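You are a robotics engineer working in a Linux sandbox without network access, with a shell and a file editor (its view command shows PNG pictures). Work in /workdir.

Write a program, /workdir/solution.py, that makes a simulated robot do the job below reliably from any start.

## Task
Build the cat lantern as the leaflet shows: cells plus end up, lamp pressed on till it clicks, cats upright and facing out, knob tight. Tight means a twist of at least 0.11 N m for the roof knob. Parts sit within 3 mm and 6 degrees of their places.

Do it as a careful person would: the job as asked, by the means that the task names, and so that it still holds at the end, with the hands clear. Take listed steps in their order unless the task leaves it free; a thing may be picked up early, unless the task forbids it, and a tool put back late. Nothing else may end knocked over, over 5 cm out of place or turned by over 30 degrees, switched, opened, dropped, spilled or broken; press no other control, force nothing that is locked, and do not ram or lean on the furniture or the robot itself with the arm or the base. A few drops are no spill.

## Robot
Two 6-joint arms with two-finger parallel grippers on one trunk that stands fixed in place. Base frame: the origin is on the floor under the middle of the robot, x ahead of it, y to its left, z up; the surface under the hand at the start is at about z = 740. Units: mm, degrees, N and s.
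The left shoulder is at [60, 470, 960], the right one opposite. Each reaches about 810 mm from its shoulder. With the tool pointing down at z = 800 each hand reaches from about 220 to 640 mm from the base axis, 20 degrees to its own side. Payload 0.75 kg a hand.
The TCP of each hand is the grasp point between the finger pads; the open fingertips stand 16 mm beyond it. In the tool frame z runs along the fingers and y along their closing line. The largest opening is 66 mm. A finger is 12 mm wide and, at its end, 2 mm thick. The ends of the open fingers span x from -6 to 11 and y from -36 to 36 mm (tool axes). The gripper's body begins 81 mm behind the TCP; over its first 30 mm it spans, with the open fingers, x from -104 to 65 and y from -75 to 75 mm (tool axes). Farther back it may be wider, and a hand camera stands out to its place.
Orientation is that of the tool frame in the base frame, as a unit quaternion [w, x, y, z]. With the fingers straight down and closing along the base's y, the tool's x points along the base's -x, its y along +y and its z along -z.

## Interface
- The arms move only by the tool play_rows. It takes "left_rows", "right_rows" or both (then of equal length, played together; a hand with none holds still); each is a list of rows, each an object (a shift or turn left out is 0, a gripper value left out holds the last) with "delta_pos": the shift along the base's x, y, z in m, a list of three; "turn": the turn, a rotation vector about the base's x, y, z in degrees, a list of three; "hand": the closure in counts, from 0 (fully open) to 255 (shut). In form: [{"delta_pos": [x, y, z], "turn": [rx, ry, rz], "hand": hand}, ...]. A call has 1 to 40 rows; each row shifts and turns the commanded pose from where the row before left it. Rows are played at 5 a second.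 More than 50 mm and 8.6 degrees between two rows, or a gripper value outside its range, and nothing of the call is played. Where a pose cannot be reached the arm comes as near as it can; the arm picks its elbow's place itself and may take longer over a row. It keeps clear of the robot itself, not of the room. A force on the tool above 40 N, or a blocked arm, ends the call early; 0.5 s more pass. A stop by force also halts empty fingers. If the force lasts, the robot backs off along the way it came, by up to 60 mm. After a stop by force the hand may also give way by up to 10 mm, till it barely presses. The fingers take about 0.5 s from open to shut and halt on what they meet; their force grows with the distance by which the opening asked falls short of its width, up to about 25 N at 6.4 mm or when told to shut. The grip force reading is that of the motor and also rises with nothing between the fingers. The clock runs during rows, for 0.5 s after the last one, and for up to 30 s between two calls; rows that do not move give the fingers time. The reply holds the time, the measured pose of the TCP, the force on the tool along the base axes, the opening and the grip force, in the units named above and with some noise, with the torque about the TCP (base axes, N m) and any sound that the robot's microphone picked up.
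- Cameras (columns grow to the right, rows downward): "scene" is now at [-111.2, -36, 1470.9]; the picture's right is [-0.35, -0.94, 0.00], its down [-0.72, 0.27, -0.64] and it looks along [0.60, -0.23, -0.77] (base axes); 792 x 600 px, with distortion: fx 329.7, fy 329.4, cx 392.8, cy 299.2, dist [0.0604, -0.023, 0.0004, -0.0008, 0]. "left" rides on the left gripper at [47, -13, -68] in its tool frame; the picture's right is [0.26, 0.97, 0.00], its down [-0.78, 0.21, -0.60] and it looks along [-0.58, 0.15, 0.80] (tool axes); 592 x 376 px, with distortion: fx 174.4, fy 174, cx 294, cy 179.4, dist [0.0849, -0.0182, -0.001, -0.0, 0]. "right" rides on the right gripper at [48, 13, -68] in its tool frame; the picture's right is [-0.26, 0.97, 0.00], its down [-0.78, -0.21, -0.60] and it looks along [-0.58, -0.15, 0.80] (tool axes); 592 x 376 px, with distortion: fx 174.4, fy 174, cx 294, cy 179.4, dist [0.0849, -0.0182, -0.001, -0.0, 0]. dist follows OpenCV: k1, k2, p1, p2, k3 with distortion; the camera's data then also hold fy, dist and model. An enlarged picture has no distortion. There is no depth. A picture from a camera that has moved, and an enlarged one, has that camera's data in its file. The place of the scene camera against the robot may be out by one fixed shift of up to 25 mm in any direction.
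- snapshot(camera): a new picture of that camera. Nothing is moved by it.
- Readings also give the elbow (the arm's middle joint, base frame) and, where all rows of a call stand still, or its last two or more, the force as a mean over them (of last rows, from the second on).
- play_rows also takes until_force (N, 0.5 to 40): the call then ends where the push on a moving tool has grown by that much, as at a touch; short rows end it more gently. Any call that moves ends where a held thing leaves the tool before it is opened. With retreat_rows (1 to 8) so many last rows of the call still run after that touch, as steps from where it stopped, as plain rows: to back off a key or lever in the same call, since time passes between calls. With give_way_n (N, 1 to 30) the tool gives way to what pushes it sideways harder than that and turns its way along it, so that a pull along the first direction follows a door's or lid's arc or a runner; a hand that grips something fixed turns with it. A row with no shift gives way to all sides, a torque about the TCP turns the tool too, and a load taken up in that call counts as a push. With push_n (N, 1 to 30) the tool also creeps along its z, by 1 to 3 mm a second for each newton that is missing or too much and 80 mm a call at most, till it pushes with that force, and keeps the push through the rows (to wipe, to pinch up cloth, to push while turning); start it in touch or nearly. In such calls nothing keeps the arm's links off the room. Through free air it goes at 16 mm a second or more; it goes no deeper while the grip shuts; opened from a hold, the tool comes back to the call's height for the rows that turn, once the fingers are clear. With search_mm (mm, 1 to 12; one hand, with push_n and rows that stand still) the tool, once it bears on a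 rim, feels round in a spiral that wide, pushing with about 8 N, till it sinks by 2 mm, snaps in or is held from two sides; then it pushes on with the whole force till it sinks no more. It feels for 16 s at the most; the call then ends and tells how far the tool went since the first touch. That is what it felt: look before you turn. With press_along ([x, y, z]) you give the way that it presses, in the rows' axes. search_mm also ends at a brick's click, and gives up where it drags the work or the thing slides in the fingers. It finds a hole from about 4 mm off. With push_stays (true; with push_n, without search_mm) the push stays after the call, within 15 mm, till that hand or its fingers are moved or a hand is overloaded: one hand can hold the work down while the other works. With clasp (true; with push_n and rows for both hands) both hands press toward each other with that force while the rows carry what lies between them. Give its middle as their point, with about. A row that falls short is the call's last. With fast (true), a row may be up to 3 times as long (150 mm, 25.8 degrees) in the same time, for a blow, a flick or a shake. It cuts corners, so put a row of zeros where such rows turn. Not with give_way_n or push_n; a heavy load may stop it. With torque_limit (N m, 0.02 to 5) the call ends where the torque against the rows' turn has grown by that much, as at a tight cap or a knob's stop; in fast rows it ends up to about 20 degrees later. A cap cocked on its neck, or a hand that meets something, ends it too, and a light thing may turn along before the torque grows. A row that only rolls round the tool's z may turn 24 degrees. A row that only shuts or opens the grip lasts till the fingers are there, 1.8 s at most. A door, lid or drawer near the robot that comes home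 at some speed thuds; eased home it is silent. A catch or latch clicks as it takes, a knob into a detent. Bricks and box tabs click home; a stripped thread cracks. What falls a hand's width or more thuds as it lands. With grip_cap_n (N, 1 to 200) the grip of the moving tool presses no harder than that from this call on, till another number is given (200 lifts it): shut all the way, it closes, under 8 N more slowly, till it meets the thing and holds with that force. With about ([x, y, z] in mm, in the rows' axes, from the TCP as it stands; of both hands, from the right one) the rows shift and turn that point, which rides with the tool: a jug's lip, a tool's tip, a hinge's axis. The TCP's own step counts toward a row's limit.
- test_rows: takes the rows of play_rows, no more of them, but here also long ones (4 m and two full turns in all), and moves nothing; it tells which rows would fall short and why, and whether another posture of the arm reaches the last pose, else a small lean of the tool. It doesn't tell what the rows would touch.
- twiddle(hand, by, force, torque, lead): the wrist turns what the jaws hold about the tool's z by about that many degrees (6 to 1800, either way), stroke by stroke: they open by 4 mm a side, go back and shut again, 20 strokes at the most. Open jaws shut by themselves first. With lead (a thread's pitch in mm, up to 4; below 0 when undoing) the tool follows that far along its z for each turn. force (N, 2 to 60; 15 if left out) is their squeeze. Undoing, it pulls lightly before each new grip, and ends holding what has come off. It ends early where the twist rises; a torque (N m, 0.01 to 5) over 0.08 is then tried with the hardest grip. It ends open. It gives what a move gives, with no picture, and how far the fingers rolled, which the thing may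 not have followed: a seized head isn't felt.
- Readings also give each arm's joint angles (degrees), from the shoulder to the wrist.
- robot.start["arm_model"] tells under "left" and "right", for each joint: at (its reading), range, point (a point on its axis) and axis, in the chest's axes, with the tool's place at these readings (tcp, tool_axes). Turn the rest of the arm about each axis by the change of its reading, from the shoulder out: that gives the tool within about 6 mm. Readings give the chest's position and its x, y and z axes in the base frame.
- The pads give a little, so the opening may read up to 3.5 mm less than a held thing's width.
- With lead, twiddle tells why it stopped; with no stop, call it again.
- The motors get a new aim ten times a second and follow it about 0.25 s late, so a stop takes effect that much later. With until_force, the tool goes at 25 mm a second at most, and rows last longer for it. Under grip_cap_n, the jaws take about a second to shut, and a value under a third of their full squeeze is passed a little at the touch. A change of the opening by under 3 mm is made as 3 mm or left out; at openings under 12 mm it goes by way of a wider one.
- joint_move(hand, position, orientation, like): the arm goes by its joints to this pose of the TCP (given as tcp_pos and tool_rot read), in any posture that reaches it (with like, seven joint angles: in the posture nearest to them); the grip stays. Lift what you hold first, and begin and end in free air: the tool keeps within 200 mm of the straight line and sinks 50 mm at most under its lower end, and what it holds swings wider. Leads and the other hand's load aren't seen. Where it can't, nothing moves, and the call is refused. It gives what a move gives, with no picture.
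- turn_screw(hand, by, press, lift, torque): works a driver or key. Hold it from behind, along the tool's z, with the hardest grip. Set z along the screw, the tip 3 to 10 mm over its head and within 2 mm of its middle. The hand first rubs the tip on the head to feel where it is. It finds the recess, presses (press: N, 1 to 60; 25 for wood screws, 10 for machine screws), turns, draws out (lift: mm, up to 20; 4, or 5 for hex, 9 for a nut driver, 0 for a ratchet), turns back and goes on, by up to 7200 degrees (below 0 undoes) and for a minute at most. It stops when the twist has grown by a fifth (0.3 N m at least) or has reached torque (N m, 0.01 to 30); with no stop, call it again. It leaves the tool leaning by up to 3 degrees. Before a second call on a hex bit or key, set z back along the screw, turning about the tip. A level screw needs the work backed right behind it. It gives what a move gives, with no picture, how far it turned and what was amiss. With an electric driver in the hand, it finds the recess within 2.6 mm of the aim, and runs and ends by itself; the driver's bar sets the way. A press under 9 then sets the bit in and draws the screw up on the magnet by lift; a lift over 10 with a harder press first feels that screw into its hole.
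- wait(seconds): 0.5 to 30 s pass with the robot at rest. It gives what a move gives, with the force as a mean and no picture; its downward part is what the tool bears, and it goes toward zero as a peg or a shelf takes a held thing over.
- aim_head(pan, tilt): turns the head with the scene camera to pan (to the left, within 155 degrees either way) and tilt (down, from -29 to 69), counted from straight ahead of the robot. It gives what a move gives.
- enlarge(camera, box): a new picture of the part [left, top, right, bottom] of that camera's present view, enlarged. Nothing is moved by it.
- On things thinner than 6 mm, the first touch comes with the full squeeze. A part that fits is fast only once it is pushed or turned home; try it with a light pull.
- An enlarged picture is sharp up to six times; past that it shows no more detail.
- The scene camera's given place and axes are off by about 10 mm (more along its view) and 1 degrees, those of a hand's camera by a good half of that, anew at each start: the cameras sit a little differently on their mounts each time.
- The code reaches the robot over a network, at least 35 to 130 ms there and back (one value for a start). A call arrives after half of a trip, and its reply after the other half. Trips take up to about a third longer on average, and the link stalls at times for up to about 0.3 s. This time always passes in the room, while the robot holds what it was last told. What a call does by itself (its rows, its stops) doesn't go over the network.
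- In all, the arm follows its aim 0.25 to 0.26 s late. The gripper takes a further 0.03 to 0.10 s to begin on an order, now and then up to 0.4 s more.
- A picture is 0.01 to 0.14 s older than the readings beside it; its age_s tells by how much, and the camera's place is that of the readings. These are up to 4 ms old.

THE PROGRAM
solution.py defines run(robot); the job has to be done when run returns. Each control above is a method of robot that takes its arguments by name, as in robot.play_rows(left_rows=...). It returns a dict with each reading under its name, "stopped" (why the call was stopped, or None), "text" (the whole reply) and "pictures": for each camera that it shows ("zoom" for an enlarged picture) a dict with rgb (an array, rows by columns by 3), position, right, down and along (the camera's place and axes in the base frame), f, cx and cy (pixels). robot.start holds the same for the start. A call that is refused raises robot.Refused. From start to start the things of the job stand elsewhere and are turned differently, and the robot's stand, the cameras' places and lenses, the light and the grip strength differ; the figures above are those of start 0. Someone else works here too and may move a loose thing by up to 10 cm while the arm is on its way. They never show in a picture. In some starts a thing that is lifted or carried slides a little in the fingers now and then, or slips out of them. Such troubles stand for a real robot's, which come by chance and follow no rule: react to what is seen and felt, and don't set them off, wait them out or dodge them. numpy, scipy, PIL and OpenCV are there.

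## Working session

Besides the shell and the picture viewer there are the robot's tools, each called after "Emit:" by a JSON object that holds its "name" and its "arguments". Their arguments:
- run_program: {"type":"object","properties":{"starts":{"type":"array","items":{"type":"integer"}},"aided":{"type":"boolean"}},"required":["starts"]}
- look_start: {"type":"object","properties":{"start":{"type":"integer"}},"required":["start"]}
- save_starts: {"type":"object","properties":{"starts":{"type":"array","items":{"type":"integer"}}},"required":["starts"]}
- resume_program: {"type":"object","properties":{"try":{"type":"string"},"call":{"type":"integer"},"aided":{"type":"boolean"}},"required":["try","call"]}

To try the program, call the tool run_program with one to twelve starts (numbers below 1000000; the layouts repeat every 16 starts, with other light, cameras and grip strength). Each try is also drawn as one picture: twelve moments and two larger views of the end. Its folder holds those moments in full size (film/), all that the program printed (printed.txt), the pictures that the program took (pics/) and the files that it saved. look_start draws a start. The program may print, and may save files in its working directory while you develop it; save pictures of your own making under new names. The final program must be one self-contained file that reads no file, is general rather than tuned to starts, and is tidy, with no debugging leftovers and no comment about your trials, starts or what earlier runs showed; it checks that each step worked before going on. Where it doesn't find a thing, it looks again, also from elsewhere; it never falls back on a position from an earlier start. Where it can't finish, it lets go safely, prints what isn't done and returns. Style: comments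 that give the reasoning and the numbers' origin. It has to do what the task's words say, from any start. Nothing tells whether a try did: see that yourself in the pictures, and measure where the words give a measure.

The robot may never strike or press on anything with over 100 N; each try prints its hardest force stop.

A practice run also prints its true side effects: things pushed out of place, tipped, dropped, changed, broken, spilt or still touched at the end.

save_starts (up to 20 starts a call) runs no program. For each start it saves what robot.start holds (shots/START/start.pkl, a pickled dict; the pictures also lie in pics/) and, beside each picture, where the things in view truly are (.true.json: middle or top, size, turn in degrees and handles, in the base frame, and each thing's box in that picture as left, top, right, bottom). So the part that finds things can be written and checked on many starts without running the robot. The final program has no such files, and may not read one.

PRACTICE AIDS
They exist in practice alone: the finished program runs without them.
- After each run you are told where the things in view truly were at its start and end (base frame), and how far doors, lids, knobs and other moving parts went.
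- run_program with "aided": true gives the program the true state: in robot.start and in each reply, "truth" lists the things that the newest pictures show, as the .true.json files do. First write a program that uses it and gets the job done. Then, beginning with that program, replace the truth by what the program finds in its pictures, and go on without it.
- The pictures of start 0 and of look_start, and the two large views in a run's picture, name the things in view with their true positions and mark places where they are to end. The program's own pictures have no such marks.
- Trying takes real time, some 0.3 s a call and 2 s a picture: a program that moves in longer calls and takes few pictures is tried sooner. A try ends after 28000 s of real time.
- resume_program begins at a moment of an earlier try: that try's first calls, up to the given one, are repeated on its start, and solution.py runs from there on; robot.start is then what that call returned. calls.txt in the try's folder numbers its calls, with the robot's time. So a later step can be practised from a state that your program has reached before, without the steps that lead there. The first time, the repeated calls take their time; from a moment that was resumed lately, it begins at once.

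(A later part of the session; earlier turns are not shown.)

```bash
cd /workdir && cat src/50_room.py src/52_parts.py src/55_finding.py
```

```text
# ---------------------------------------------------------------- keeping clear

def sprinkled(shape, gap):
    """Points all over a shape, about gap mm apart."""
    points = []
    for a, b, c in shape.triangles:
        steps = np.linspace(0, 1, int(2 * max(norm(b - a), norm(c - a), norm(c - b)) / gap) + 2)
        u, v = (w[np.add.outer(steps, steps) < 1.001, None] for w in np.meshgrid(steps, steps))
        points.append(a + u * (b - a) + v * (c - a))
    points = np.concatenate([shape.triangles.reshape(-1, 3), *points])
    return points[np.unique(np.floor(points / gap), axis=0, return_index=True)[1]]


TIP_POINTS = sprinkled(FINGERS[0], 3)
TIP_POINTS = TIP_POINTS[TIP_POINTS[:, 2] > -16]
ROOT_POINTS = sprinkled(FINGERS[0], 8)
ROOT_POINTS = ROOT_POINTS[ROOT_POINTS[:, 2] < -14]
PALM_POINTS = {side: sprinkled(shape, 12) for side, shape in PALMS.items()}
FOREARM_POINTS = sprinkled(LOWER_ARM, 22)


def hand_points(side, width):
    """Points on the fingers' ends, on their roots and on the rest of the hand."""
    pairs = [np.r_[p + Y * width / 2, p * [1, -1, 1] - Y * width / 2] for p in (TIP_POINTS, ROOT_POINTS)]
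    return [*pairs, PALM_POINTS[side]]


class Room:
    """The height of what stands on the table, in tenths of a mm on a millimetre grid in the board's frame."""

    CORNER, SIZE = np.array([-480, -760]), (900, 1520)

    def __init__(self, things):
        heights = np.full(self.SIZE[::-1], 10 * TABLE_Z, np.int16)
        triangles = np.concatenate([carry(t.place(), t.shape.triangles) for t in things])
        triangles = triangles[np.cross(triangles[:, 1] - triangles[:, 0], triangles[:, 2] - triangles[:, 0])[:, 2] > 1e-6]
        spots = np.round((triangles[..., :2] - self.CORNER) * 16).astype(np.int32)
        tops = triangles[..., 2].max(1)
        for k in np.argsort(tops):
            cv2.fillConvexPoly(heights, spots[k], round(10 * tops[k]), cv2.LINE_8, 4)
        self.grown = {0: heights}

    def height(self, points, margin=0):
        """The greatest height within margin mm of each point."""
        if margin not in self.grown:
            less = max(m for m in self.grown if m < margin)
            disc = cv2.getStructuringElement(cv2.MORPH_ELLIPSE, (2 * (margin - less) + 1,) * 2)
            self.grown[margin] = cv2.dilate(self.grown[less], disc)
        u, v = (np.clip((points[..., k] - self.CORNER[k] + 0.5).astype(np.int32), 0, self.SIZE[k] - 1) for k in (0, 1))
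        return self.grown[margin][v, u] / np.float32(10)

    def clear(self, poses, points, margin):
        """For each pose, whether these points of its frame stay margin mm beside everything, or half that over it."""
        poses = poses.astype(np.float32)
        placed = np.float32(points) @ poses[:, :3, :3].transpose(0, 2, 1) + poses[:, None, :3, 3]
        return (placed[..., 2] > self.height(placed, margin) + margin / 2).all(1)

    def takes_hand(self, poses, side, width, margins):
        """For each tool pose, whether the fingers' ends, their roots and the palm keep their margins."""
        good = np.ones(len(poses), bool)
        for points, margin in zip(hand_points(side, width), margins):
            good[good] = self.clear(poses[good], points, margin)
        return good
# ---------------------------------------------------------------- the kinds of parts

ALL_ROUND = [*range(-165, 181, 15), -7, 7]
FROM_ABOVE = [*range(-30, 31, 15), -7, 7]
KNOB_RIM = Z * 17


def pinches(point, width, tilts, yaws=(0,), cost=0):
    """Grips at a point of a part: the tool's pose in the part's frame, the width and a cost.

    The fingers close along the part's y, turned by a yaw; at tilt 0 they come from above.
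    """
    turns = np.array([about(2, yaw) @ about(1, 180 - tilt) for yaw in yaws for tilt in tilts])
    return [(G, width, cost) for G in pose(point - turns @ PINCH, turns)]


class Kind:
    """A shape, how often it repeats in a turn about its z, and the ways to lie and to be held.

    From the height entry over its seat it may first touch the lantern; below caught it is surely
    guided, by parts of the kind bearer or else by the base.  Let go, it stays proud mm over its
    seat; it may be let go at any of the heights in drops over that.
    """

    def __init__(self, name, shape, folds, rests, grips, entry, caught, bearer=None, proud=0, drops=(0,)):
        self.name, self.shape, self.folds = name, shape, folds
        self.entry, self.caught, self.bearer, self.proud, self.drops = entry, caught, bearer, proud, drops
        self.points = sprinkled(shape, 3)
        self.turns = pose(R=about(2, np.arange(folds) * 360 / folds))
        self.rests = [about(2, yaw) @ about(1, tilt) for tilt, yaws in rests for yaw in yaws]
        self.stands = rests[0][0] == 0
        self.grips, self.widths, self.costs = (np.array(column) for column in zip(*grips))


class Part(Frame):
    """A part; it is astray once it has left the place where it was laid out, till it has a seat."""

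    def __init__(self, kind, T):
        super().__init__(T, shape=kind.shape)
        self.kind, self.points = kind, kind.points
        self.seat, self.width, self.astray = None, None, False

    def middle(self):
        return carry(self.place(), self.shape.middle)


CELLS = Kind('cell', CELL, 24, [(0, [0]), (90, range(0, 360, 15))],
             [g for z in (41, 25, 10) for g in pinches(Z * z, 14, ALL_ROUND)]
             + pinches(Z * 45, 14, range(-15, 16, 5), cost=1), 18, 14.2)
LAMPS = Kind('lamp', LAMP, 24, [(0, [0]), (148, range(0, 360, 30))],
             [g for tilt in FROM_ABOVE for g in pinches(Z * (15 + abs(tilt) / 16), 20, [tilt])]
             + pinches(Z * 6.3, 46, ALL_ROUND, cost=2), 7, 3.4, proud=1.3)
DIFFUSERS = Kind('diffuser', DIFFUSER, 24, [(0, [0]), (180, [0]), (90, range(0, 360, 20))],
                 pinches(Z * 9, 27, ALL_ROUND), 11.3, 6.5, LAMPS)
POSTS = Kind('post', POST, 3, [(90, range(0, 360, 10))],
             [g for z in (74, 50, 26) for g in pinches(Z * z, 17, ALL_ROUND, range(0, 120, 15))], 12, 7.9)
PANELS = Kind('panel', PANEL, 1, [(90, range(0, 360, 10)), (-90, range(0, 360, 10))],
              [g for y, z in ((0, 61), (-12, 62), (12, 62), (-14, 44), (14, 44), (-14, 26), (14, 26))
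               for g in pinches(Y * y + Z * z, 3, ALL_ROUND + [-52, -37, -22, 22, 37, 52], (90, -90), abs(y) / 30)],
              79.1, 69, POSTS, drops=(0, 8, 16))
FRAMES = Kind('top frame', FRAME, 6, [(0, range(0, 60, 5))],
              pinches(X * CORNER * np.cos(30 * RAD) + Z * 5.5, 10, FROM_ABOVE, (90, -90)), 7, 2.5, POSTS)
ROOFS = Kind('roof', ROOF, 6, [(0, range(0, 60, 5))], pinches(Z * 41.5, 27.7, FROM_ABOVE, [30]), 6.5, 2.8, FRAMES)
KNOBS = Kind('knob', KNOB, 24, [(0, [0]), (180, [0]), (90, range(0, 360, 20)), (68, range(0, 360, 20))],
             pinches(KNOB_RIM, 26.6, ALL_ROUND), 9.3, 9, ROOFS, proud=7.5)

# The leaflet's steps: the parts' poses in the finished lantern.  A panel's cat is on its -x face.
STEPS = [(CELLS, [at(yaw=120 * k) @ at(CUP, 0, 8.5) for k in range(3)]),
         (LAMPS, [at(z=59.6)]),
         (DIFFUSERS, [at(z=67.9)]),
         (POSTS, [at(yaw=30 + 60 * k) @ at(CORNER, 0, 8.6) for k in range(6)]),
         (PANELS, [at(yaw=60 * k) @ at(CORNER * np.cos(30 * RAD), 0, 20.4, 180) for k in range(6)]),
         (FRAMES, [at(z=92.5)]),
         (ROOFS, [at(z=93.7)]),
         (KNOBS, [at(z=141.3)])]


def kit_in_holders():
    """The parts that come in holders of their own.  The panels lean back in their racks' play."""
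    return [Part(FRAMES, at(*FRAME_REST)), *(Part(POSTS, at(*p, 1, -90)) for p in POST_HOLDERS),
            *(Part(PANELS, pose((*p, 0.3), turn(Y * 2.3))) for p in PANEL_RACKS)]
# ---------------------------------------------------------------- finding loose parts
# Edges that no known thing explains mark the spots.  There each way that a part can lie is
# tried against the edges, and the best guesses are fitted and checked for their colours.

SEARCHED = (-250, 185, -480, 540)     # the table's near part, from its edge to the leaflet: x, x, y, y
# How far light and shade move a colour: its brightness, red against green and green against
# blue, as logarithms.  The cells' glossy blue mirrors the wood, and the diffuser glows.
SHADING = {BLUE: (0.5, 0.3, 0.33), WHITE: (0.3, 0.08, 0.12), AMBER: (0.35, 0.2, 0.25), GOLD: (0.4, 0.12, 0.2),
           BROWN: (0.25, 0.1, 0.14), YELLOW: (0.3, 0.1, 0.2), CREAM: (0.3, 0.08, 0.13), BLACK: (0.5, 0.15, 0.2),
           ORANGE: (0.3, 0.15, 0.2)}


def doubt_at(part, shift, angle):
    """A part's covariance from deviations along and about the board's axes, at the part's middle."""
    J = transfer(inv(pose(part.middle())) @ part.place())
    return J @ spread(shift, angle) @ J.T


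def sightings(views, part, most=3):
    """The views that show a part largest."""
    sizes = [v.f / carry(inv(v.camera.place()), part.middle())[2] * v.inside(v.project(part.middle()), -10) for v in views]
    return [views[k] for k in np.argsort(sizes)[::-1][:most] if sizes[k] > 0]


def hues(rgb):
    level = np.log(np.asarray(rgb, float) + 12)
    return np.stack([level.mean(-1), level[..., 0] - level[..., 1], level[..., 1] - level[..., 2]], -1)


def shown(view, spots, thing, others):
    """Which of these pixels show the thing, and the colours that it has there."""
    triangles, owners = view.surfaces([thing] + [t for t in others if t is not thing] + view.covers)
    owners = np.r_[owners, [[-1, 0]]][view.cast(triangles, spots)[1]]
    mine = owners[:, 0] == 0
    return spots[mine], thing.shape.colours[owners[mine, 1]]


def note_light(view, board, others):
    """Notes the colour of a view's light, which the board's wood shows."""
    spots = np.stack(np.meshgrid(np.arange(8, view.size[0], 16), np.arange(8, view.size[1], 16)), -1).reshape(-1, 2)
    spots, colours = shown(view, spots, board, others)
    spots = spots[(colours == WOOD).all(1)]
    if len(spots) >= 20:
        view.light = hues(np.percentile(view.read(view.smooth, spots), 60, axis=0)) - hues(WOOD)
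    return view


def colour_match(views, part, others):
    """How well the pictures have the part's colours where it should show: 0 to 1."""
    misses = {}
    for view in views:
        corners = view.project(carry(part.place(), part.points[::5]))
        spots = np.stack(np.meshgrid(*np.linspace(corners.min(0), corners.max(0), 22).T), -1).reshape(-1, 2)
        spots, colours = shown(view, spots[view.inside(spots)], part, others)
        for colour, leeway in SHADING.items():
            mine = spots[(colours == colour).all(1)]
            if len(mine) > 5:
                miss = (np.median(hues(view.read(view.smooth, mine)), 0) - view.light - hues(colour)) / leeway
                misses.setdefault(colour, []).append(miss @ miss)
    return np.exp(-np.mean([np.median(m) for m in misses.values()]) / 12) if misses else 0


def stray_spots(view, known):
    """Pixels round which a view has many edges that the known things do not explain."""
    view.edge_distances()
    explained = cv2.dilate(view.covered(view.covers), np.ones((9, 9), np.uint8))
    for spot in np.round(Outline(view, known, [], most=20000).pixels).astype(int):
        cv2.circle(explained, tuple(spot.tolist()), 4, 1, -1)
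    v, u = np.nonzero(view.found & (explained == 0))
    slope = norm(np.hypot(view.gx[v, u], view.gy[v, u]), axis=1)
    ground = view.on_level(np.c_[u, v], 10)
    mm = carry(inv(view.camera.place()), ground)[:, 2] / view.f
    x0, x1, y0, y1 = SEARCHED
    length = np.histogram2d(ground[:, 0], ground[:, 1], [np.arange(x0, x1, 3), np.arange(y0, y1, 3)],
                            weights=np.clip(mm, 0, 1.5) * slope / (slope + 8 * view.faint))[0]
    length = cv2.GaussianBlur(length.astype(np.float32), (0, 0), 2.7) * 46
    spots = []
    while length.max() > 4 and len(spots) < 60:
        i, j = np.unravel_index(length.argmax(), length.shape)
        spots.append(view.project([x0 + 3 * i + 1.5, y0 + 3 * j + 1.5, 10]))
        cv2.circle(length, (int(j), int(i)), 6, 0, -1)
    return spots


def coloured(view, spot, kind):
    """Whether one of a kind's colours shows within 15 mm of a pixel."""
    grid = np.stack(np.meshgrid(*[np.arange(-15, 16, 2)] * 2, 0), -1).reshape(-1, 3)
    seen = hues(view.read(view.smooth, view.project(view.on_level(spot, 10) + grid))) - view.light
    return any((norm((seen - hues(colour)) / leeway, axis=1) < 1.7).mean() > 0.03
               for colour, leeway in SHADING.items() if (kind.shape.colours == colour).all(1).any())


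def guesses(kind, view, spot):
    """The ways that a part of this kind can lie under a pixel: level, or leaning on the board's edge."""
    near = 6 + 0.8 * kind.shape.radius
    for R in kind.rests:
        turned = (kind.points - kind.shape.middle) @ R.T
        for level, lean in ((0, 0), (TABLE_Z, 0), (TABLE_Z, 16), (TABLE_Z, 34)):
            middle = view.on_level(spot, level - turned[:, 2].min())
            beyond = np.abs(middle[:2]) - [BOARD_X, BOARD_Y]
            if lean:
                sides = np.flatnonzero((np.abs(beyond) < near) & (beyond.max() < near) & (R[2, 2] > 0.9))
                tilts = [turn(np.cross(Z, np.eye(3)[k] * np.sign(middle[k])) * lean) for k in sides]
            else:
                tilts = [np.eye(3)] if (beyond.max() > -5 if level else beyond.max() < near) else []
            for tilt in tilts:
                middle = view.on_level(spot, level - (turned @ tilt[2]).min())
                part = Part(kind, pose(middle, tilt @ R) @ pose(-kind.shape.middle))
                rocking = 6 if lean else 0.7 if abs(R[2, 2]) > 0.99 else 3
                part.cov = doubt_at(part, (2, 2, 2 if lean else 0.3), (rocking, rocking, 6))
                yield part


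def slid_to_edges(part, view):
    """Slides a guess over the table to where its outline fits best; returns how much that stands out."""
    outline = Outline(view, [part], [], most=45, whole=True)
    if len(outline.pixels) < 12:
        return 0
    middle = part.middle()
    scale = view.f / carry(inv(view.camera.place()), middle)[2]
    step = max(1, round(1.1 * scale))
    reach = int(min(0.7 * part.shape.radius + 4, 26) * scale / step)
    offsets = np.arange(-reach, reach + 1) * step
    way = np.round(np.arctan2(outline.normal[:, 1], outline.normal[:, 0]) * 8 / np.pi).astype(int) % 8
    u, v = (np.clip(outline.pixels[:, k, None].astype(int) + offsets, 0, view.size[k] - 1) for k in (0, 1))
    near = view.edge_distances()[way[:, None, None], v[:, :, None], u[:, None]] / 4 / max(1.3, 1.1 * scale)
    score = (1 / (1 + near * near)).mean(0)
    i, j = np.unravel_index(score.argmax(), score.shape)
    part.T = shifted(part.T, view.on_level(view.project(middle) + offsets[[j, i]], middle[2]) - middle)
    return score.max() - score.mean()


def rests(part, room, slack):
    """Whether a part could lie there, give or take slack mm: inside nothing, and borne under its middle."""
    points = carry(part.place(), part.points)
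    if (points[:, 2] < room.height(points) - slack).mean() > 0.1:
        return False
    borne = points[points[:, 2] < room.height(points, 2) + slack, :2] - part.middle()[:2]
    return len(borne) > 0 and max(borne.min(0).max(), -borne.max(0).min()) < 3 + slack


def overlap(part, other):
    gaps = cKDTree(carry(other.place(), other.points)).query(carry(part.place(), part.points))[0]
    return (gaps < 3).mean() > 0.1


def rating(part, views, known):
    """Fits a guess to some views, and tells how well they bear it out: 0 to 1."""
    agree, count, _ = fit(views, [part], [part], known)
    #dbg part.note=(agree,count,colour_match(views, part, known))
    # Few edge points may agree by chance, so they count for less.
    return agree * count / (count + 40) * colour_match(views, part, known)


def identify(wanted, searched, views, known, least, hints=()):
    """Finds parts of the wanted kinds in the searched views or at the hints; the other views help to check them."""
    room = Room(known)
    spots = [(view, spot) for view in searched for spot in stray_spots(view, known)]
    rated = []
    for hint in hints:
        part = Part(hint.kind, hint.T)
        part.cov = doubt_at(part, 1.5, 2)
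        rated.append((rating(part, sightings(views, part), known), part))
    for kind in dict.fromkeys(wanted):
        slid = [(slid_to_edges(part, view), part, view) for view, spot in spots if coloured(view, spot, kind)
                for part in guesses(kind, view, spot)]
        tried = []
        for _, part, view in sorted(slid, key=lambda guess: -guess[0])[:300]:
            first = np.r_[part.middle(), 15 * part.T[:3, 2]]
            if any(norm(first - other) < 3 for other in tried) or not rests(part, room, 6):
                continue
            if colour_match([view], part, known) < 0.4:
                continue
            tried.append(first)
            seen = rating(part, [view] + sightings([v for v in views if v is not view], part, 2), known)
            # Most parts stand upright.
            rated.append((seen * rests(part, room, 2.5) * (1 if part.T[2, 2] > 0.7 else 0.95), part))
            if len(tried) >= 8 + 4 * wanted.count(kind):
                break
    found, wanted = [], list(wanted)
    for seen, part in sorted(rated, key=lambda guess: -guess[0]):
        #dbg part.rating=seen; ALL.append(part)
        if seen > least and part.kind in wanted and not any(overlap(part, other) for other in found):
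            found.append(part)
            wanted.remove(part.kind)
    return found
```

```bash
cd /workdir && cat src/60_bench.py
```

```text
# ---------------------------------------------------------------- looking and moving at the bench

class Trouble(Exception):
    """A step did not work."""


UPRIGHT = pose(R=turn(Y * 180))                  # the tool pointing straight down


def pointing(azimuth, tilt, roll=0):
    """The tool's axes when it leans out by tilt toward azimuth, rolled about its own z."""
    return about(2, azimuth) @ about(1, 180 - tilt) @ about(2, roll)


def around(point, size):
    """The corners of a box that reaches so far from a point."""
    return point + (np.indices((2, 2, 2)).reshape(3, -1).T * 2 - 1) * np.array(size)


class Bench:
    """The robot, the board before it and the things that are known to be there."""

    def __init__(self, robot):
        self.robot = robot
        self.arms = [Arm(robot, 'right'), Arm(robot, 'left')]
        self.eye = Frame(np.eye(4))
        self.deck = Frame(np.eye(4), shape=DECK)
        self.board, self.base = Frame(at(), shape=BOARD), Frame(at(), shape=BASE)
        self.leaflet = Frame(at(*LEAFLET_REST), shape=WEDGE)
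        self.parts, self.surveyed = kit_in_holders(), False

    def other(self, arm):
        return self.arms[arm is self.arms[0]]

    def solids(self):
        return [self.board, self.base, self.deck, *self.parts, *self.arms[0].body, *self.arms[1].body]

    def room(self, without=(), besides=()):
        things = [p for p in self.parts if p.parent is None and p not in without]
        return Room([self.board, self.base, self.deck, self.leaflet, *things, *besides])

    def look(self, arm, points=None, most=6):
        """A picture from an arm's camera, or the scene camera, enlarged on these points."""
        name, camera = (arm.side, arm.camera) if arm else ('scene', self.eye)
        lens = self.robot.start['pictures'][name]
        size = np.array(lens['rgb'].shape[1::-1])
        middle, half = size / 2, size / 2
        if points is not None:
            seen = carry(inv(camera.place()), points)
            flat = np.clip(seen[:, :2] / np.maximum(seen[:, 2:], 1), -2, 2)
            pixels = flat * (1 + lens['dist'][0] * (flat ** 2).sum(1, keepdims=True)) * lens['f']
            pixels = np.clip(pixels + [lens['cx'], lens['cy']], 0, size)
            half = half * np.clip(((np.ptp(pixels, axis=0) + 12) / size).max(), 1 / most, 1)
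            middle = np.clip((pixels.min(0) + pixels.max(0)) / 2, half, size - half)
        reply = self.robot.enlarge(camera=name, box=np.round(np.r_[middle - half, middle + half]).astype(int).tolist())
        return View(reply['pictures']['zoom'], camera)

    def rest_joints(self, arm):
        """Beside the board's end and high over it, where the arm hides nothing from the scene camera."""
        return joints_for(pose((235, 20 * arm.sign, 110), pointing(0, 10)))

    def rest(self, arm):
        if np.abs(arm.q - self.rest_joints(arm)).max() > 3:
            self.travel(arm, self.rest_joints(arm))

    def passable(self, arm, path, room, crowd, berth):
        """Whether the arm and what it holds keep clear along these joint readings, by this share of the margins."""
        poses = np.array([arm.tool_at(q) for q in path])
        tips, roots, palm = hand_points(arm.side, arm.width)
        load = [carry(p.T, p.points) for p in self.parts if p.parent is arm.tool]
        forearms = np.array([T @ arm.wrist(q) for T, q in zip(poses, path)])
        bodies = [(poses, np.concatenate([tips[::3], roots, *load]), 4), (poses, palm, 6), (forearms, FOREARM_POINTS, 10)]
        # Fast rows cut corners, so away from its ends the path needs a wider berth.
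        gone = norm(poses[:, None, :3, 3] - poses[[0, -1], :3, 3], axis=2).min(1)
        for frames, points, margin in bodies:
            if not (room.clear(frames[1:], points, int(margin * berth)).all()
                    and room.clear(frames[gone > 45], points, int(18 * berth)).all()):
                return False
            placed = points[::3] @ frames[:, :3, :3].transpose(0, 2, 1) + frames[:, None, :3, 3]
            gaps = crowd.query(placed, distance_upper_bound=41)[0].min(1)
            if (gaps < np.clip(gone * 0.6, 10, 40) * berth)[1:].any():
                return False
        return True

    def travel(self, arm, goal):
        """Takes an arm to these joint readings: straight if it can, else over the things or round them."""
        room, other = self.room(), self.other(arm)
        crowd = cKDTree(np.concatenate(
            [carry(other.tool.T, np.concatenate(hand_points(other.side, other.width))),
             carry(other.forearm.T, FOREARM_POINTS),
             *(carry(p.place(), p.points) for p in self.parts if p.parent is other.tool)]))

        def moved(q, rise, back):
            T = arm.tool_at(q)
            for inward in range(0, 200, 15):
                near = arm.joints(shifted(T, Z * rise - T[:3, 2] * back - inward * heading(q[0])))
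                if near[2] > LOWEST[2]:
                    break
            return np.clip(near, LOWEST, HIGHEST)

        routes = [[goal]]
        for rise, back in ((50, 0), (0, 70), (100, 0), (50, 120), (160, 0)):
            first, last = moved(arm.q, rise, back), moved(goal, rise, back)
            routes += [[first, goal], [last, goal], [first, last, goal]]
        routes += [[first, self.rest_joints(arm), last, goal] for first, last, _ in routes[3::3]]
        arm.goal = goal
        # Where there is no wide way, a narrow one is taken slowly.
        for berth, stops in ((berth, stops) for berth in (1, 0.5) for stops in routes):
            legs = zip([arm.q] + stops, stops)
            path = np.concatenate([np.linspace(a, b, int(np.abs((b - a) * [9, 9, 7, 4, 4, 2]).max() / 14) + 2)[1:] for a, b in legs])
            if self.passable(arm, np.r_[[arm.q], path], room, crowd, berth):
                #dbg dbg('travel',arm.side,len(stops),goal,'NARROW'*(berth<1))
                if arm.swing(stops, berth ** 1.5)['stopped']:
                    raise Trouble(f'the {arm.side} arm met something on its way')
                return
        raise Trouble(f'no clear way for the {arm.side} arm')

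    def find_board(self):
        """Clears the view, and finds the board with the scene camera."""
        for arm in self.arms:
            arm.swing([self.rest_joints(arm)])
        self.robot.aim_head(pan=0, tilt=50)
        for _ in range(3):
            picture = self.robot.enlarge(camera='scene', box=[132, 90, 660, 490])['pictures']['zoom']
            # The search spans 220 mm round the middle of both arms' reach, over a table 740 mm high.
            self.eye.T = at(-430, 60, TABLE_Z - 740) @ camera_pose(picture)
            things = [self.board, self.base, *self.parts]
            if register(View(picture, self.eye), self.eye, things, [], 220) > 0.45:
                break
        else:
            raise Trouble('the board with the kit is not in view')
        self.find_leaflet(View(picture, self.eye))
        self.deck.T = self.eye.T @ inv(camera_pose(picture))
        self.deck.T = at(*self.deck.T[:2, 3], TABLE_Z - 740, bearing(self.deck.T[:, 0]))
        for arm in self.arms:
            arm.stand = self.deck.T @ arm.shoulder
            arm.update()

    def find_leaflet(self, view):
        """Puts the leaflet in place of the wedge that has stood for it."""
        tries = [Frame(at(*LEAFLET_REST) @ at(y=y), spread((20, 25, 0.3), (0.1, 0.5, 6)), shape=LEAFLET) for y in (-60, 0, 60)]
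        fits = [fit([view], [leaflet], [leaflet], self.parts)[0] for leaflet in tries]
        #dbg dbg('leaflet',fits,tries[np.argmax(fits)].T[:3,3])
        if max(fits) > 0.75:
            self.leaflet = tries[np.argmax(fits)]

    def calibrate(self, arm):
        """Looks at the board with the wrist in several postures."""
        things = [self.board, self.base, *self.parts]
        aim = np.array([10, 190, 20] if arm.sign > 0 else [0, -40, 10])
        outward = bearing(aim - arm.stand[:3, 3])
        for aside, tilt, roll in ((0, 25, 0), (0, 45, 75), (50, 40, -20), (-45, 35, 10), (0, 15, -80), (0, 55, -10)):
            R = pointing(outward + aside * arm.sign, tilt, roll)
            poses = np.array([pose(aim - R[:, 2] * far, R) for far in range(150, 330, 15)])
            good = (room_in_joints(arm.joints(poses)) > 0) & self.room().takes_hand(poses, arm.side, WIDEST, (60, 60, 60))
            if not good.any():
                continue
            self.travel(arm, arm.joints(poses[good][0]))
            view = self.look(arm, around(aim, (110, 110, 20)), most=1.6)
            if arm.sightings:
                arm.tool.cov = arm.tool_doubt()
                agree, _, (arm.tool.cov,) = fit([view], things, [arm.tool], self.solids())
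            else:
                agree = register(view, arm.tool, things, arm.body, 100)
            #dbg dbg('cal',arm.side,agree,change_of(arm.tool_at(arm.q),arm.tool.T)); keep(view,things,self.solids(),'cal')
            if agree > 0.45:
                arm.calibrate()
            arm.update()
        if len(arm.sightings) < 4:
            raise Trouble(f'the {arm.side} camera does not make out the board')
        self.deck.T = arm.base() @ inv(arm.shoulder)

    def vantage(self, arm, point, eyes):
        """Joint readings that put an arm's camera at one of these places, with the point in plain view."""
        outward = bearing(point - arm.stand[:3, 3])
        turns = np.array([pointing(outward + aside, tilt, roll) for aside in (0, -40, 40, -90, 90)
                          for tilt in range(0, 80, 15) for roll in range(-150, 151, 30)])
        poses = np.tile(np.eye(4), (len(eyes), len(turns), 1, 1))
        poses[..., :3, :3] = turns
        poses[..., :3, 3] = np.array(eyes)[:, None] - turns @ arm.camera.T[:3, 3]
        poses = poses.reshape(-1, 4, 4)
        # The fingers fill the picture's lower part, so the point should show well above its middle.
        lenses = poses @ arm.camera.T
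        seen = unit(((point - lenses[:, :3, 3])[:, None] @ lenses[:, :3, :3])[:, 0])
        aslant = np.arccos(seen @ unit(np.array([0, -0.42, 1]))) / RAD
        q = arm.joints(poses)
        cost = aslant + 0.1 * np.abs(q - arm.q).max(1) + 10 * (np.arange(len(poses)) // len(turns))
        good = np.flatnonzero((aslant < 20) & (room_in_joints(q) > 0))
        good = good[self.room().takes_hand(poses[good], arm.side, arm.width, (25, 25, 25))]
        return q[good[np.argmin(cost[good])]] if len(good) else None

    def covers(self):
        return [self.deck, *self.arms[0].body, *self.arms[1].body]

    def known(self):
        return [self.board, self.base, *self.parts] + [self.leaflet] * (self.leaflet.shape is LEAFLET)

    def locate_tool(self, arm, view):
        """Finds an arm's pose from the known things in a view of its camera, and learns from it.

        Returns False if the things should show in the view, but do not.
        """
        arm.tool.cov = arm.tool_doubt() + SCATTER
        things = [self.board, self.base, *(p for p in self.parts if p.parent is None)]
        agree, count, (cov,) = fit([view], things, [arm.tool], self.solids())
        #dbg dbg('  tool',arm.side,agree,count,change_of(arm.tool_at(arm.q),arm.tool.T))
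        if agree < 0.45 or count < 150:
            arm.update()
            return count < 150
        seen, arm.tool.cov = arm.camera.place(), cov
        arm.calibrate()
        arm.anchor(seen)
        return True

    def follow_board(self):
        """The board slides under a sideways push of some newtons; then all else moves against it."""
        view = self.look(None, around(0 * Z, (BOARD_X, BOARD_Y, 0)))
        room = Frame(np.eye(4))
        view.camera = Frame(self.eye.T, parent=room)
        for shift, far in ((1.5, False), (12, False), (5, True)):
            room.T, room.cov = np.eye(4), spread((shift, shift, 0.02), (0.002, 0.002, shift / 6))
            if far:
                room.T = board_offset(view, [self.board, self.base], self.covers(), 120, range(-30, 31, 3))[0]
            agree = fit([view], [self.board, self.base], [room], self.solids())[0]
            if agree > 0.5:
                break
        moved = norm(change_of(np.eye(4), room.T) * [1, 1, 0, 0, 0, BOARD_Y * RAD])
        #dbg if moved>.3 or agree<.6: dbg('  board',agree,change_of(np.eye(4), room.T))
        if agree > 0.5 and moved > 0.7:
            for arm in self.arms:
                arm.shift(room.T)
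            beside = [p for p in self.parts if p.parent is None and (np.abs(p.middle()[:2]) > [BOARD_X, BOARD_Y]).any()]
            for thing in [self.eye, self.deck, self.leaflet, *beside]:
                thing.T = room.T @ thing.T

    def overview(self):
        """Enlarged pictures of the whole table from the scene camera, whose pose they refine."""
        for arm in self.arms:
            self.rest(arm)
        if self.surveyed:
            self.follow_board()
        self.surveyed = True
        views = [self.look(None, around((x, y, 0), (120, 165, 0))).freeze(self.covers())
                 for x in (-125, 85) for y in (-330, 0, 330)]
        for _ in range(2):
            self.eye.cov = transfer(self.eye.T) @ spread(1.5, 0.5) @ transfer(self.eye.T).T
            fit(views, [self.board, self.base, *self.parts], [self.eye], [], wide=False)
        return views

    def close_views(self, points):
        """Views from above these points of the table, each taken by the nearer arm."""
        views = []
        for arm in self.arms:
            for point in (np.array([x, y, 10]) for x, y in points if (y > 50) == (arm.sign > 0)):
                home = unit((arm.stand[:3, 3] - point) * [1, 1, 0])
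                q = self.vantage(arm, point, [point + Z * 220 + home * k for k in (0, 50, 100, 160)])
                if q is not None:
                    self.travel(arm, q)
                    view = self.look(arm, around(point, (125, 125, 20)), most=3)
                    self.locate_tool(arm, view)
                    views.append(view.freeze(self.covers()))
            self.rest(arm)
        return views

    def search(self, wanted, hints=()):
        """Finds parts of the wanted kinds.  hints are parts in poses where one may well be; it looks there first."""
        points = [(x, y) for x, ys in ((-150, (-300, -70, 140, 350)), (90, (-300, -70, 140, 300, 420))) for y in ys]
        batches = [points]
        if hints:
            points.sort(key=lambda point: norm(point - hints[0].middle()[:2]))
            batches = [points[:2], points[2:]]
        wanted, views, found = list(wanted), [], []

        def take(searched, least):
            for part in identify(wanted, searched, views, self.known(), least, hints) if wanted else []:
                #dbg dbg('found',part.kind.name,part.rating,part.middle(),angle_between(part.T[:3,2],Z))
                wanted.remove(part.kind)
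                self.parts.append(part)
                found.append(part)

        tiles = self.overview()
        for batch in batches:
            close = self.close_views(batch) if wanted else []
            views += [note_light(view, self.board, self.known()) for view in close + tiles * (not views)]
            for searched in [tiles] + [[view] for view in close]:
                take(searched, 0.5)
        take(views, 0.42)
        if wanted:
            raise Trouble(f'a {wanted[0].name} is nowhere to be seen')
        return found

    def measure(self, arm, part, bearers=(), focus=None):
        """Measures a part against an arm's tool, within its covariance; returns the share of it that agrees.

        The hand's camera gives the finest measure across its view, and the scene camera adds the depth.
        """
        wide = self.look(arm, around(part.middle(), 110), most=1.6)
        if not self.locate_tool(arm, wide):
            self.follow_board()
            self.locate_tool(arm, wide)
        points = carry(part.place(), part.points[::5])
        views = [self.look(None, points), self.look(arm, np.r_[points, around(part.middle(), 20)], most=5)]
        if focus is not None:
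            views.append(self.look(arm, focus, most=5))
        # The scene camera's pose was found on the board, and holds less well high over it.
        eye = views[0].camera = Frame(self.eye.T, spread(0.3 + max(part.middle()[2], 0) / 300, 0.001))
        solids, first = self.solids(), part.T
        fit(views, [part], [part], solids)
        for bearer in bearers:
            fit(views, [bearer], [bearer], solids)
        arm.tool.cov = SCATTER
        things = [self.board, self.base, part, *bearers]
        fit(views + [wide], things, [arm.tool, eye, part, *bearers], solids, wide=False)
        arm.anchor(arm.camera.place())
        agree = [Outline(view, [part], solids).agreement() for view in views]
        #dbg dbg('  measure',part.kind.name,[(round(float(a.mean()),2),len(a)) for a in agree if len(a)],change_of(first,part.T))
        #dbg for v in views: keep(v,things,solids,part.kind.name)
        weights = [0.5, 1, 1][:len(views)]
        return np.dot(weights, [a.sum() for a in agree]) / (np.dot(weights, [len(a) for a in agree]) + 15)
```

```bash
cd /workdir && cat src/65_planning.py
```

```text
# ---------------------------------------------------------------- choosing grips
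# The kit lies mostly on the left and the lantern on the right, and with the tool upright
# neither arm reaches both.  So every grip is rated for each arm where a part lies and where it
# belongs.  If no one grip serves for both, the part is set down on the way and taken anew, or
# passed from hand to hand.

GAP = 12             # the open fingers are this much wider than the part
BACK = 40            # the fingers come and go by this much along their length
PASSING = 6          # what passing a part costs, against about 1 for leaning the tool by 30 degrees
RELAY = 3.5          # what setting it down and taking it anew costs
LEAD = 1.25          # the pitch of the knob's thread, as on any M8 stud


def opened(width):
    """Openings under 12 mm are reached by way of wider ones, so they are not asked for."""
    return np.clip(width + GAP, 15, WIDEST)


def strain(arm, q):
    """What a posture costs: joints near their ends, a twisted wrist, and having failed in it before.

    As the elbow straightens from about 58 degrees, the soft joints hold the tool ever less well.
    """
    slack = room_in_joints(q)
    cost = (np.maximum(10 - slack, 0) ** 2 / 40 + np.maximum(58 - q[..., 2], 0) ** 2 / 70
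            + (np.abs(q[..., 3]) + np.abs(q[..., 5])) / 300
            + sum(4 * (np.abs(q - failed).max(-1) < 15) for failed in arm.shunned))
    return np.where(slack > 0, cost, np.inf)


def effort(arm, room, poses, widths, moves):
    """What it costs to work at each of these tool poses; infinite where the arm cannot.

    moves lists the way there and back as (rise, mm back along the tool, whether the hand is open).
    """
    shape, poses = poses.shape[:-2], poses.reshape(-1, 4, 4)
    widths = np.broadcast_to(widths, shape).ravel()
    legs = [shifted(poses @ at(z=-back), Z * rise) for rise, back, _ in moves]
    q = np.array([arm.joints(leg) for leg in legs])
    cost = strain(arm, q).max(0) + (angle_between(poses[:, :3, 2], -Z) / 30) ** 2
    # Near a straight wrist a short move would whirl the forearm round.
    cost[np.ptp(q, axis=0).max(1) > 40] = np.inf
    good = np.isfinite(cost)
    for margins, fine in (((1, 2, 5), np.inf), ((2, 4, 8), 8), ((3, 6, 12), 1.5), ((5, 9, 16), 0.7)):
        for leg, joints, (_, _, is_open) in zip(legs, q, moves):
            for width in np.unique(widths):
                mine = good & (widths == width)
                good[mine] = room.takes_hand(leg[mine], arm.side, opened(width) if is_open else width, margins)
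            good[good] = room.clear(leg[good] @ arm.wrist(joints[good]), FOREARM_POINTS, 16)
        cost[~good] += fine
    return cost.reshape(shape)


def headroom(kind, T, room):
    """How far a part must rise from a pose to be 8 mm clear of everything."""
    points = carry(T, kind.points)
    return max(20, (room.height(points, 8) - points[:, 2]).max() + 8)


def pick_efforts(arm, room, part):
    """The cost of taking a part, for each of its grips and each turn that maps it on itself."""
    kind = part.kind
    rise = headroom(kind, part.T, room)
    moves = [(0, 0, True), (0, BACK / 2, True), (0, BACK, True), (rise / 2, 0, False), (rise, 0, False)]
    return effort(arm, room, part.T @ kind.turns @ kind.grips[:, None], kind.widths[:, None], moves) + kind.costs[:, None]


def letting_down(rise, drop):
    return [(rise, 0, False), ((rise + drop) / 2, 0, False), (drop, 0, True), (drop, BACK / 2, True), (drop, BACK, True)]


def place_efforts(arm, room, kind, seat, grips, widths):
    """The cost of seating a part, for each of these grips, each turn and each height of letting go."""
    rise = max(headroom(kind, seat, room), kind.entry + 8)
    poses = seat @ kind.turns @ grips[:, None]
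    return np.stack([effort(arm, room, poses, np.reshape(widths, (-1, 1)), letting_down(rise, kind.proud + drop))
                     + drop / 10 for drop in kind.drops], -1)


def parking(bench, kind):
    """Two free spots on the board where a part can stand, as near to both shoulders as may be."""
    x, y = np.array([BOARD_X, BOARD_Y]) - 6 - kind.shape.high[:2].max()
    spots = np.array([at(a, b) for a in np.arange(-x, x, 15) for b in np.arange(-y, y, 15)])
    spots = spots[bench.room().clear(spots, kind.points * [1, 1, 0] + Z * 11, 20)]
    found = []
    for spot in sorted(spots, key=lambda T: max(norm((T - arm.stand)[:2, 3]) for arm in bench.arms)):
        if len(found) < 2 and all(norm(spot - other) > 60 for other in found):
            found.append(spot)
    return found


def best_of(costs):
    """The least cost in a table, and where it stands."""
    return (costs.min(), np.unravel_index(costs.argmin(), costs.shape)) if costs.size else (np.inf, None)


def hands_apart(other, T, side, width):
    """The least distance from a hand to the points of another.  The palm's points lie far apart, so it needs more."""
    tips, roots, palm = hand_points(side, width)
    gaps = other.query(carry(T, np.concatenate([tips, roots, palm])), distance_upper_bound=22)[0]
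    return (np.minimum(gaps, 22) - np.repeat([0, 4, 12], [len(tips), len(roots), len(palm)])).min()


class Ways:
    """What it costs to bring a part to one seat from any grip, with up to two passes."""

    def __init__(self, bench, kind, seat, room, spots=()):
        self.bench, self.kind, self.seat, self.known = bench, kind, seat, {}
        direct = {arm: place_efforts(arm, room, kind, seat, kind.grips, kind.widths).min((1, 2)) + kind.costs
                  for arm in bench.arms}
        self.spots, self.room = spots, room if spots else None
        self.onward = [RELAY + min((pick_efforts(arm, room, Part(kind, spot)).min(1) + direct[arm]).min() for arm in direct)
                       for spot in spots]
        for arm in direct:
            relayed = self.relay(arm, kind.grips, kind.widths).min((0, 2), initial=np.inf)
            direct[arm] = np.minimum(direct[arm], relayed + kind.costs)
        # A first guess at the passes: two hands need about a right angle between them.
        axes = (kind.turns @ kind.grips[:, None])[..., :3, 2]
        apart = np.einsum('ik,jtk->ijt', axes[:, 0], axes).min(2)
        passing = np.where(apart < 0.6, PASSING + 1.5 * (1 + apart) ** 2, np.inf)
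        self.hoped = [direct]
        for _ in range(2):
            self.hoped.append({arm: np.minimum(direct[arm], (passing + self.hoped[-1][bench.other(arm)]).min(1))
                               for arm in direct})

    def relay(self, arm, grips, widths):
        """The cost of going on by way of each spot, for each of these grips and each turn."""
        costs = [effort(arm, self.room, spot @ self.kind.turns @ grips[:, None], np.reshape(widths, (-1, 1)),
                        letting_down(25, 0)) + onward for spot, onward in zip(self.spots, self.onward)]
        return np.reshape(costs, (-1, len(grips), self.kind.folds))

    def cost(self, arm, g, passes=2):
        """The cost from holding a part by its grip number g."""
        if (arm, g, passes) not in self.known:
            cost = self.hoped[0][arm][g]
            if self.hoped[passes][arm][g] < cost:
                cost = min(cost, self.meeting(arm, self.kind.grips[g], self.kind.widths[g], passes - 1)[0])
            self.known[arm, g, passes] = cost
        return self.known[arm, g, passes]

    def meeting(self, giver, grip, width, more=1):
        """The best pass, with so many more to follow at most: cost, giver's tool pose, taker's grip and width."""
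        bench, kind, taker = self.bench, self.kind, self.bench.other(giver)
        turns = kind.turns[::1 + kind.folds // 24]
        grips = (turns @ kind.grips[:, None]).reshape(-1, 4, 4)
        hoped = np.repeat(self.hoped[more][taker], len(turns))
        near = np.flatnonzero(np.isfinite(hoped) & (grips[:, :3, 2] @ grip[:3, 2] < 0.6))
        grips, hoped, numbers = grips[near], hoped[near], near // len(turns)
        # The hands meet midway between the shoulders, each from its own side, at any spin about that line.
        across = unit(grips[:, :3, 2] - grip[:3, 2]) * giver.sign
        side = unit(np.cross(across, grips[:, :3, 2] + grip[:3, 2] + 0.01 * grip[:3, 0]))
        middle = (grips[:, :3] @ [*PINCH, 1] + carry(grip, PINCH)) / 2
        spins = pose([-70, bench.deck.T[1, 3], 200], about(1, np.arange(0, 360, 20)))
        places = spins @ inv(pose(middle, np.stack([side, across, np.cross(side, across)], -1)))[:, None]
        tools = {giver: places @ grip, taker: places @ grips[:, None]}
        postures = sum(strain(arm, arm.joints(T)) + strain(arm, arm.joints(T @ at(z=-BACK))) / 2
                       + np.maximum(T[..., 2, 2], 0) * 4 for arm, T in tools.items())
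        costs = PASSING + postures.min(1, initial=np.inf) / 2
        hand = [cKDTree(carry(grip, np.concatenate(hand_points(giver.side, w)))) for w in (width, opened(width))]
        room, best = bench.room(), (np.inf,)
        for k in np.argsort(costs + hoped):
            if costs[k] + hoped[k] >= best[0]:
                break
            # First the taker's open hand comes, then the giver's opens and goes.
            gap, held, spin = 9, kind.widths[numbers[k]], postures[k].argmin()
            for given, G, w in ((0, grips[k], held), (0, grips[k], opened(held)), (1, grips[k], held),
                                (0, grips[k] @ at(z=-15), opened(held)), (1, shifted(grips[k], 15 * grip[:3, 2]), held)):
                gap = min(gap, hands_apart(hand[given], G, taker.side, w)) if gap > 2 else gap
            cost = costs[k] + (9 - gap) ** 2 / 8
            if gap > 2 and cost + hoped[k] < best[0] and all(
                    room.takes_hand(T[k, spin, None], arm.side, WIDEST, (20, 20, 20))[0] for arm, T in tools.items()):
                cost += self.cost(taker, numbers[k], more)
                if cost < best[0]:
                    best = (cost, tools[giver][k, spin], grips[k], held)
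        return best


def in_order(bench, kind, seats):
    """The ways to some seats, in an order that leaves the hand room at all of them.

    It is found backward: the last seat is the one that is easiest with all the others filled.
    """
    seats, ordered = list(seats), []
    spare = [p for p in bench.parts if p.kind is kind and p.seat is None]
    while seats:
        ways = [Ways(bench, kind, seat, bench.room(spare * (not ordered), [
            Part(kind, other) for other in seats if other is not seat])) for seat in seats]
        last = np.argmin([min(costs.min() for costs in w.hoped[0].values()) for w in ways])
        ordered.insert(0, ways[last])
        del seats[last]
    return ordered


def choose(bench, ordered):
    """The part to take for the first of these seats, the arm, the grip and its width."""
    ways, kind = ordered[0], ordered[0].kind
    parts = [p for p in bench.parts if p.kind is kind and p.seat is None]
    parts = [p for p in parts if p.astray] or parts
    # A part that is hemmed in now may be free later, so the later seats count on room all round.
    room = bench.room(parts)
    later = np.array([[min(*((costs[arm].min(1) + w.hoped[2][arm]).min() for arm in costs), 50) for w in ordered]
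                      for costs in ({arm: pick_efforts(arm, room, p) for arm in bench.arms} for p in parts)])[:, 1:]
    options = []
    for k, part in enumerate(parts):
        rest, room = np.delete(later, k, 0), bench.room([part])
        rest = rest[linear_sum_assignment(rest)].sum()
        for arm in bench.arms:
            options += [(rest + costs.min(), part, arm, g, costs.argmin())
                        for g, costs in enumerate(pick_efforts(arm, room, part))]
    best = (np.inf,)
    for cost, part, arm, g, t in sorted(options, key=lambda o: o[0] + ways.hoped[2][o[2]][o[3]]):
        if cost + ways.hoped[2][arm][g] >= best[0] or len(ways.known) > 60 and np.isfinite(best[0]):
            break
        if cost + ways.cost(arm, g) < best[0]:
            best = (cost + ways.cost(arm, g), part, arm, kind.turns[t] @ kind.grips[g], kind.widths[g])
    if len(best) == 1:
        raise Trouble(f'no hand can bring a {kind.name} to its place')
    return best[1:]


def stroke(arm, axis, T, way):
    """Joint readings that take the tool from a pose round the knob's axis, as far as the arm works well.

    way is -1 to screw the knob on (clockwise from above) and 1 to undo it.
    """
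    angles = np.arange(0, 321, 8) * way
    q = arm.joints(pose(axis + Z * angles[:, None] * LEAD / 360, about(2, angles)) @ pose(-axis) @ T)
    good = (room_in_joints(q) > 5) & (q[:, 2] > 42) & np.r_[True, np.abs(np.diff(q, axis=0)).max(1) < 20]
    return q[1:np.argmin(np.r_[good, False])]


def best_stroke(bench, knob, way):
    """The arm and the grip that turn the knob farthest.  Where the upright tool is out of reach, it leans."""
    def merit(arm, grip):
        T = knob.T @ grip
        return (len(stroke(arm, knob.T[:3, 3], T, way)) - angle_between(T[:3, 2], -Z) / 4
                - strain(arm, arm.joints(T @ at(z=-BACK))) / 4)

    grips = pinches(KNOB_RIM, 0, (0, -8, 8, -16, 16, -25, 25), range(0, 360, 10))
    return max(((arm, grip) for arm in bench.arms for grip, _, _ in grips), key=lambda option: merit(*option))
```

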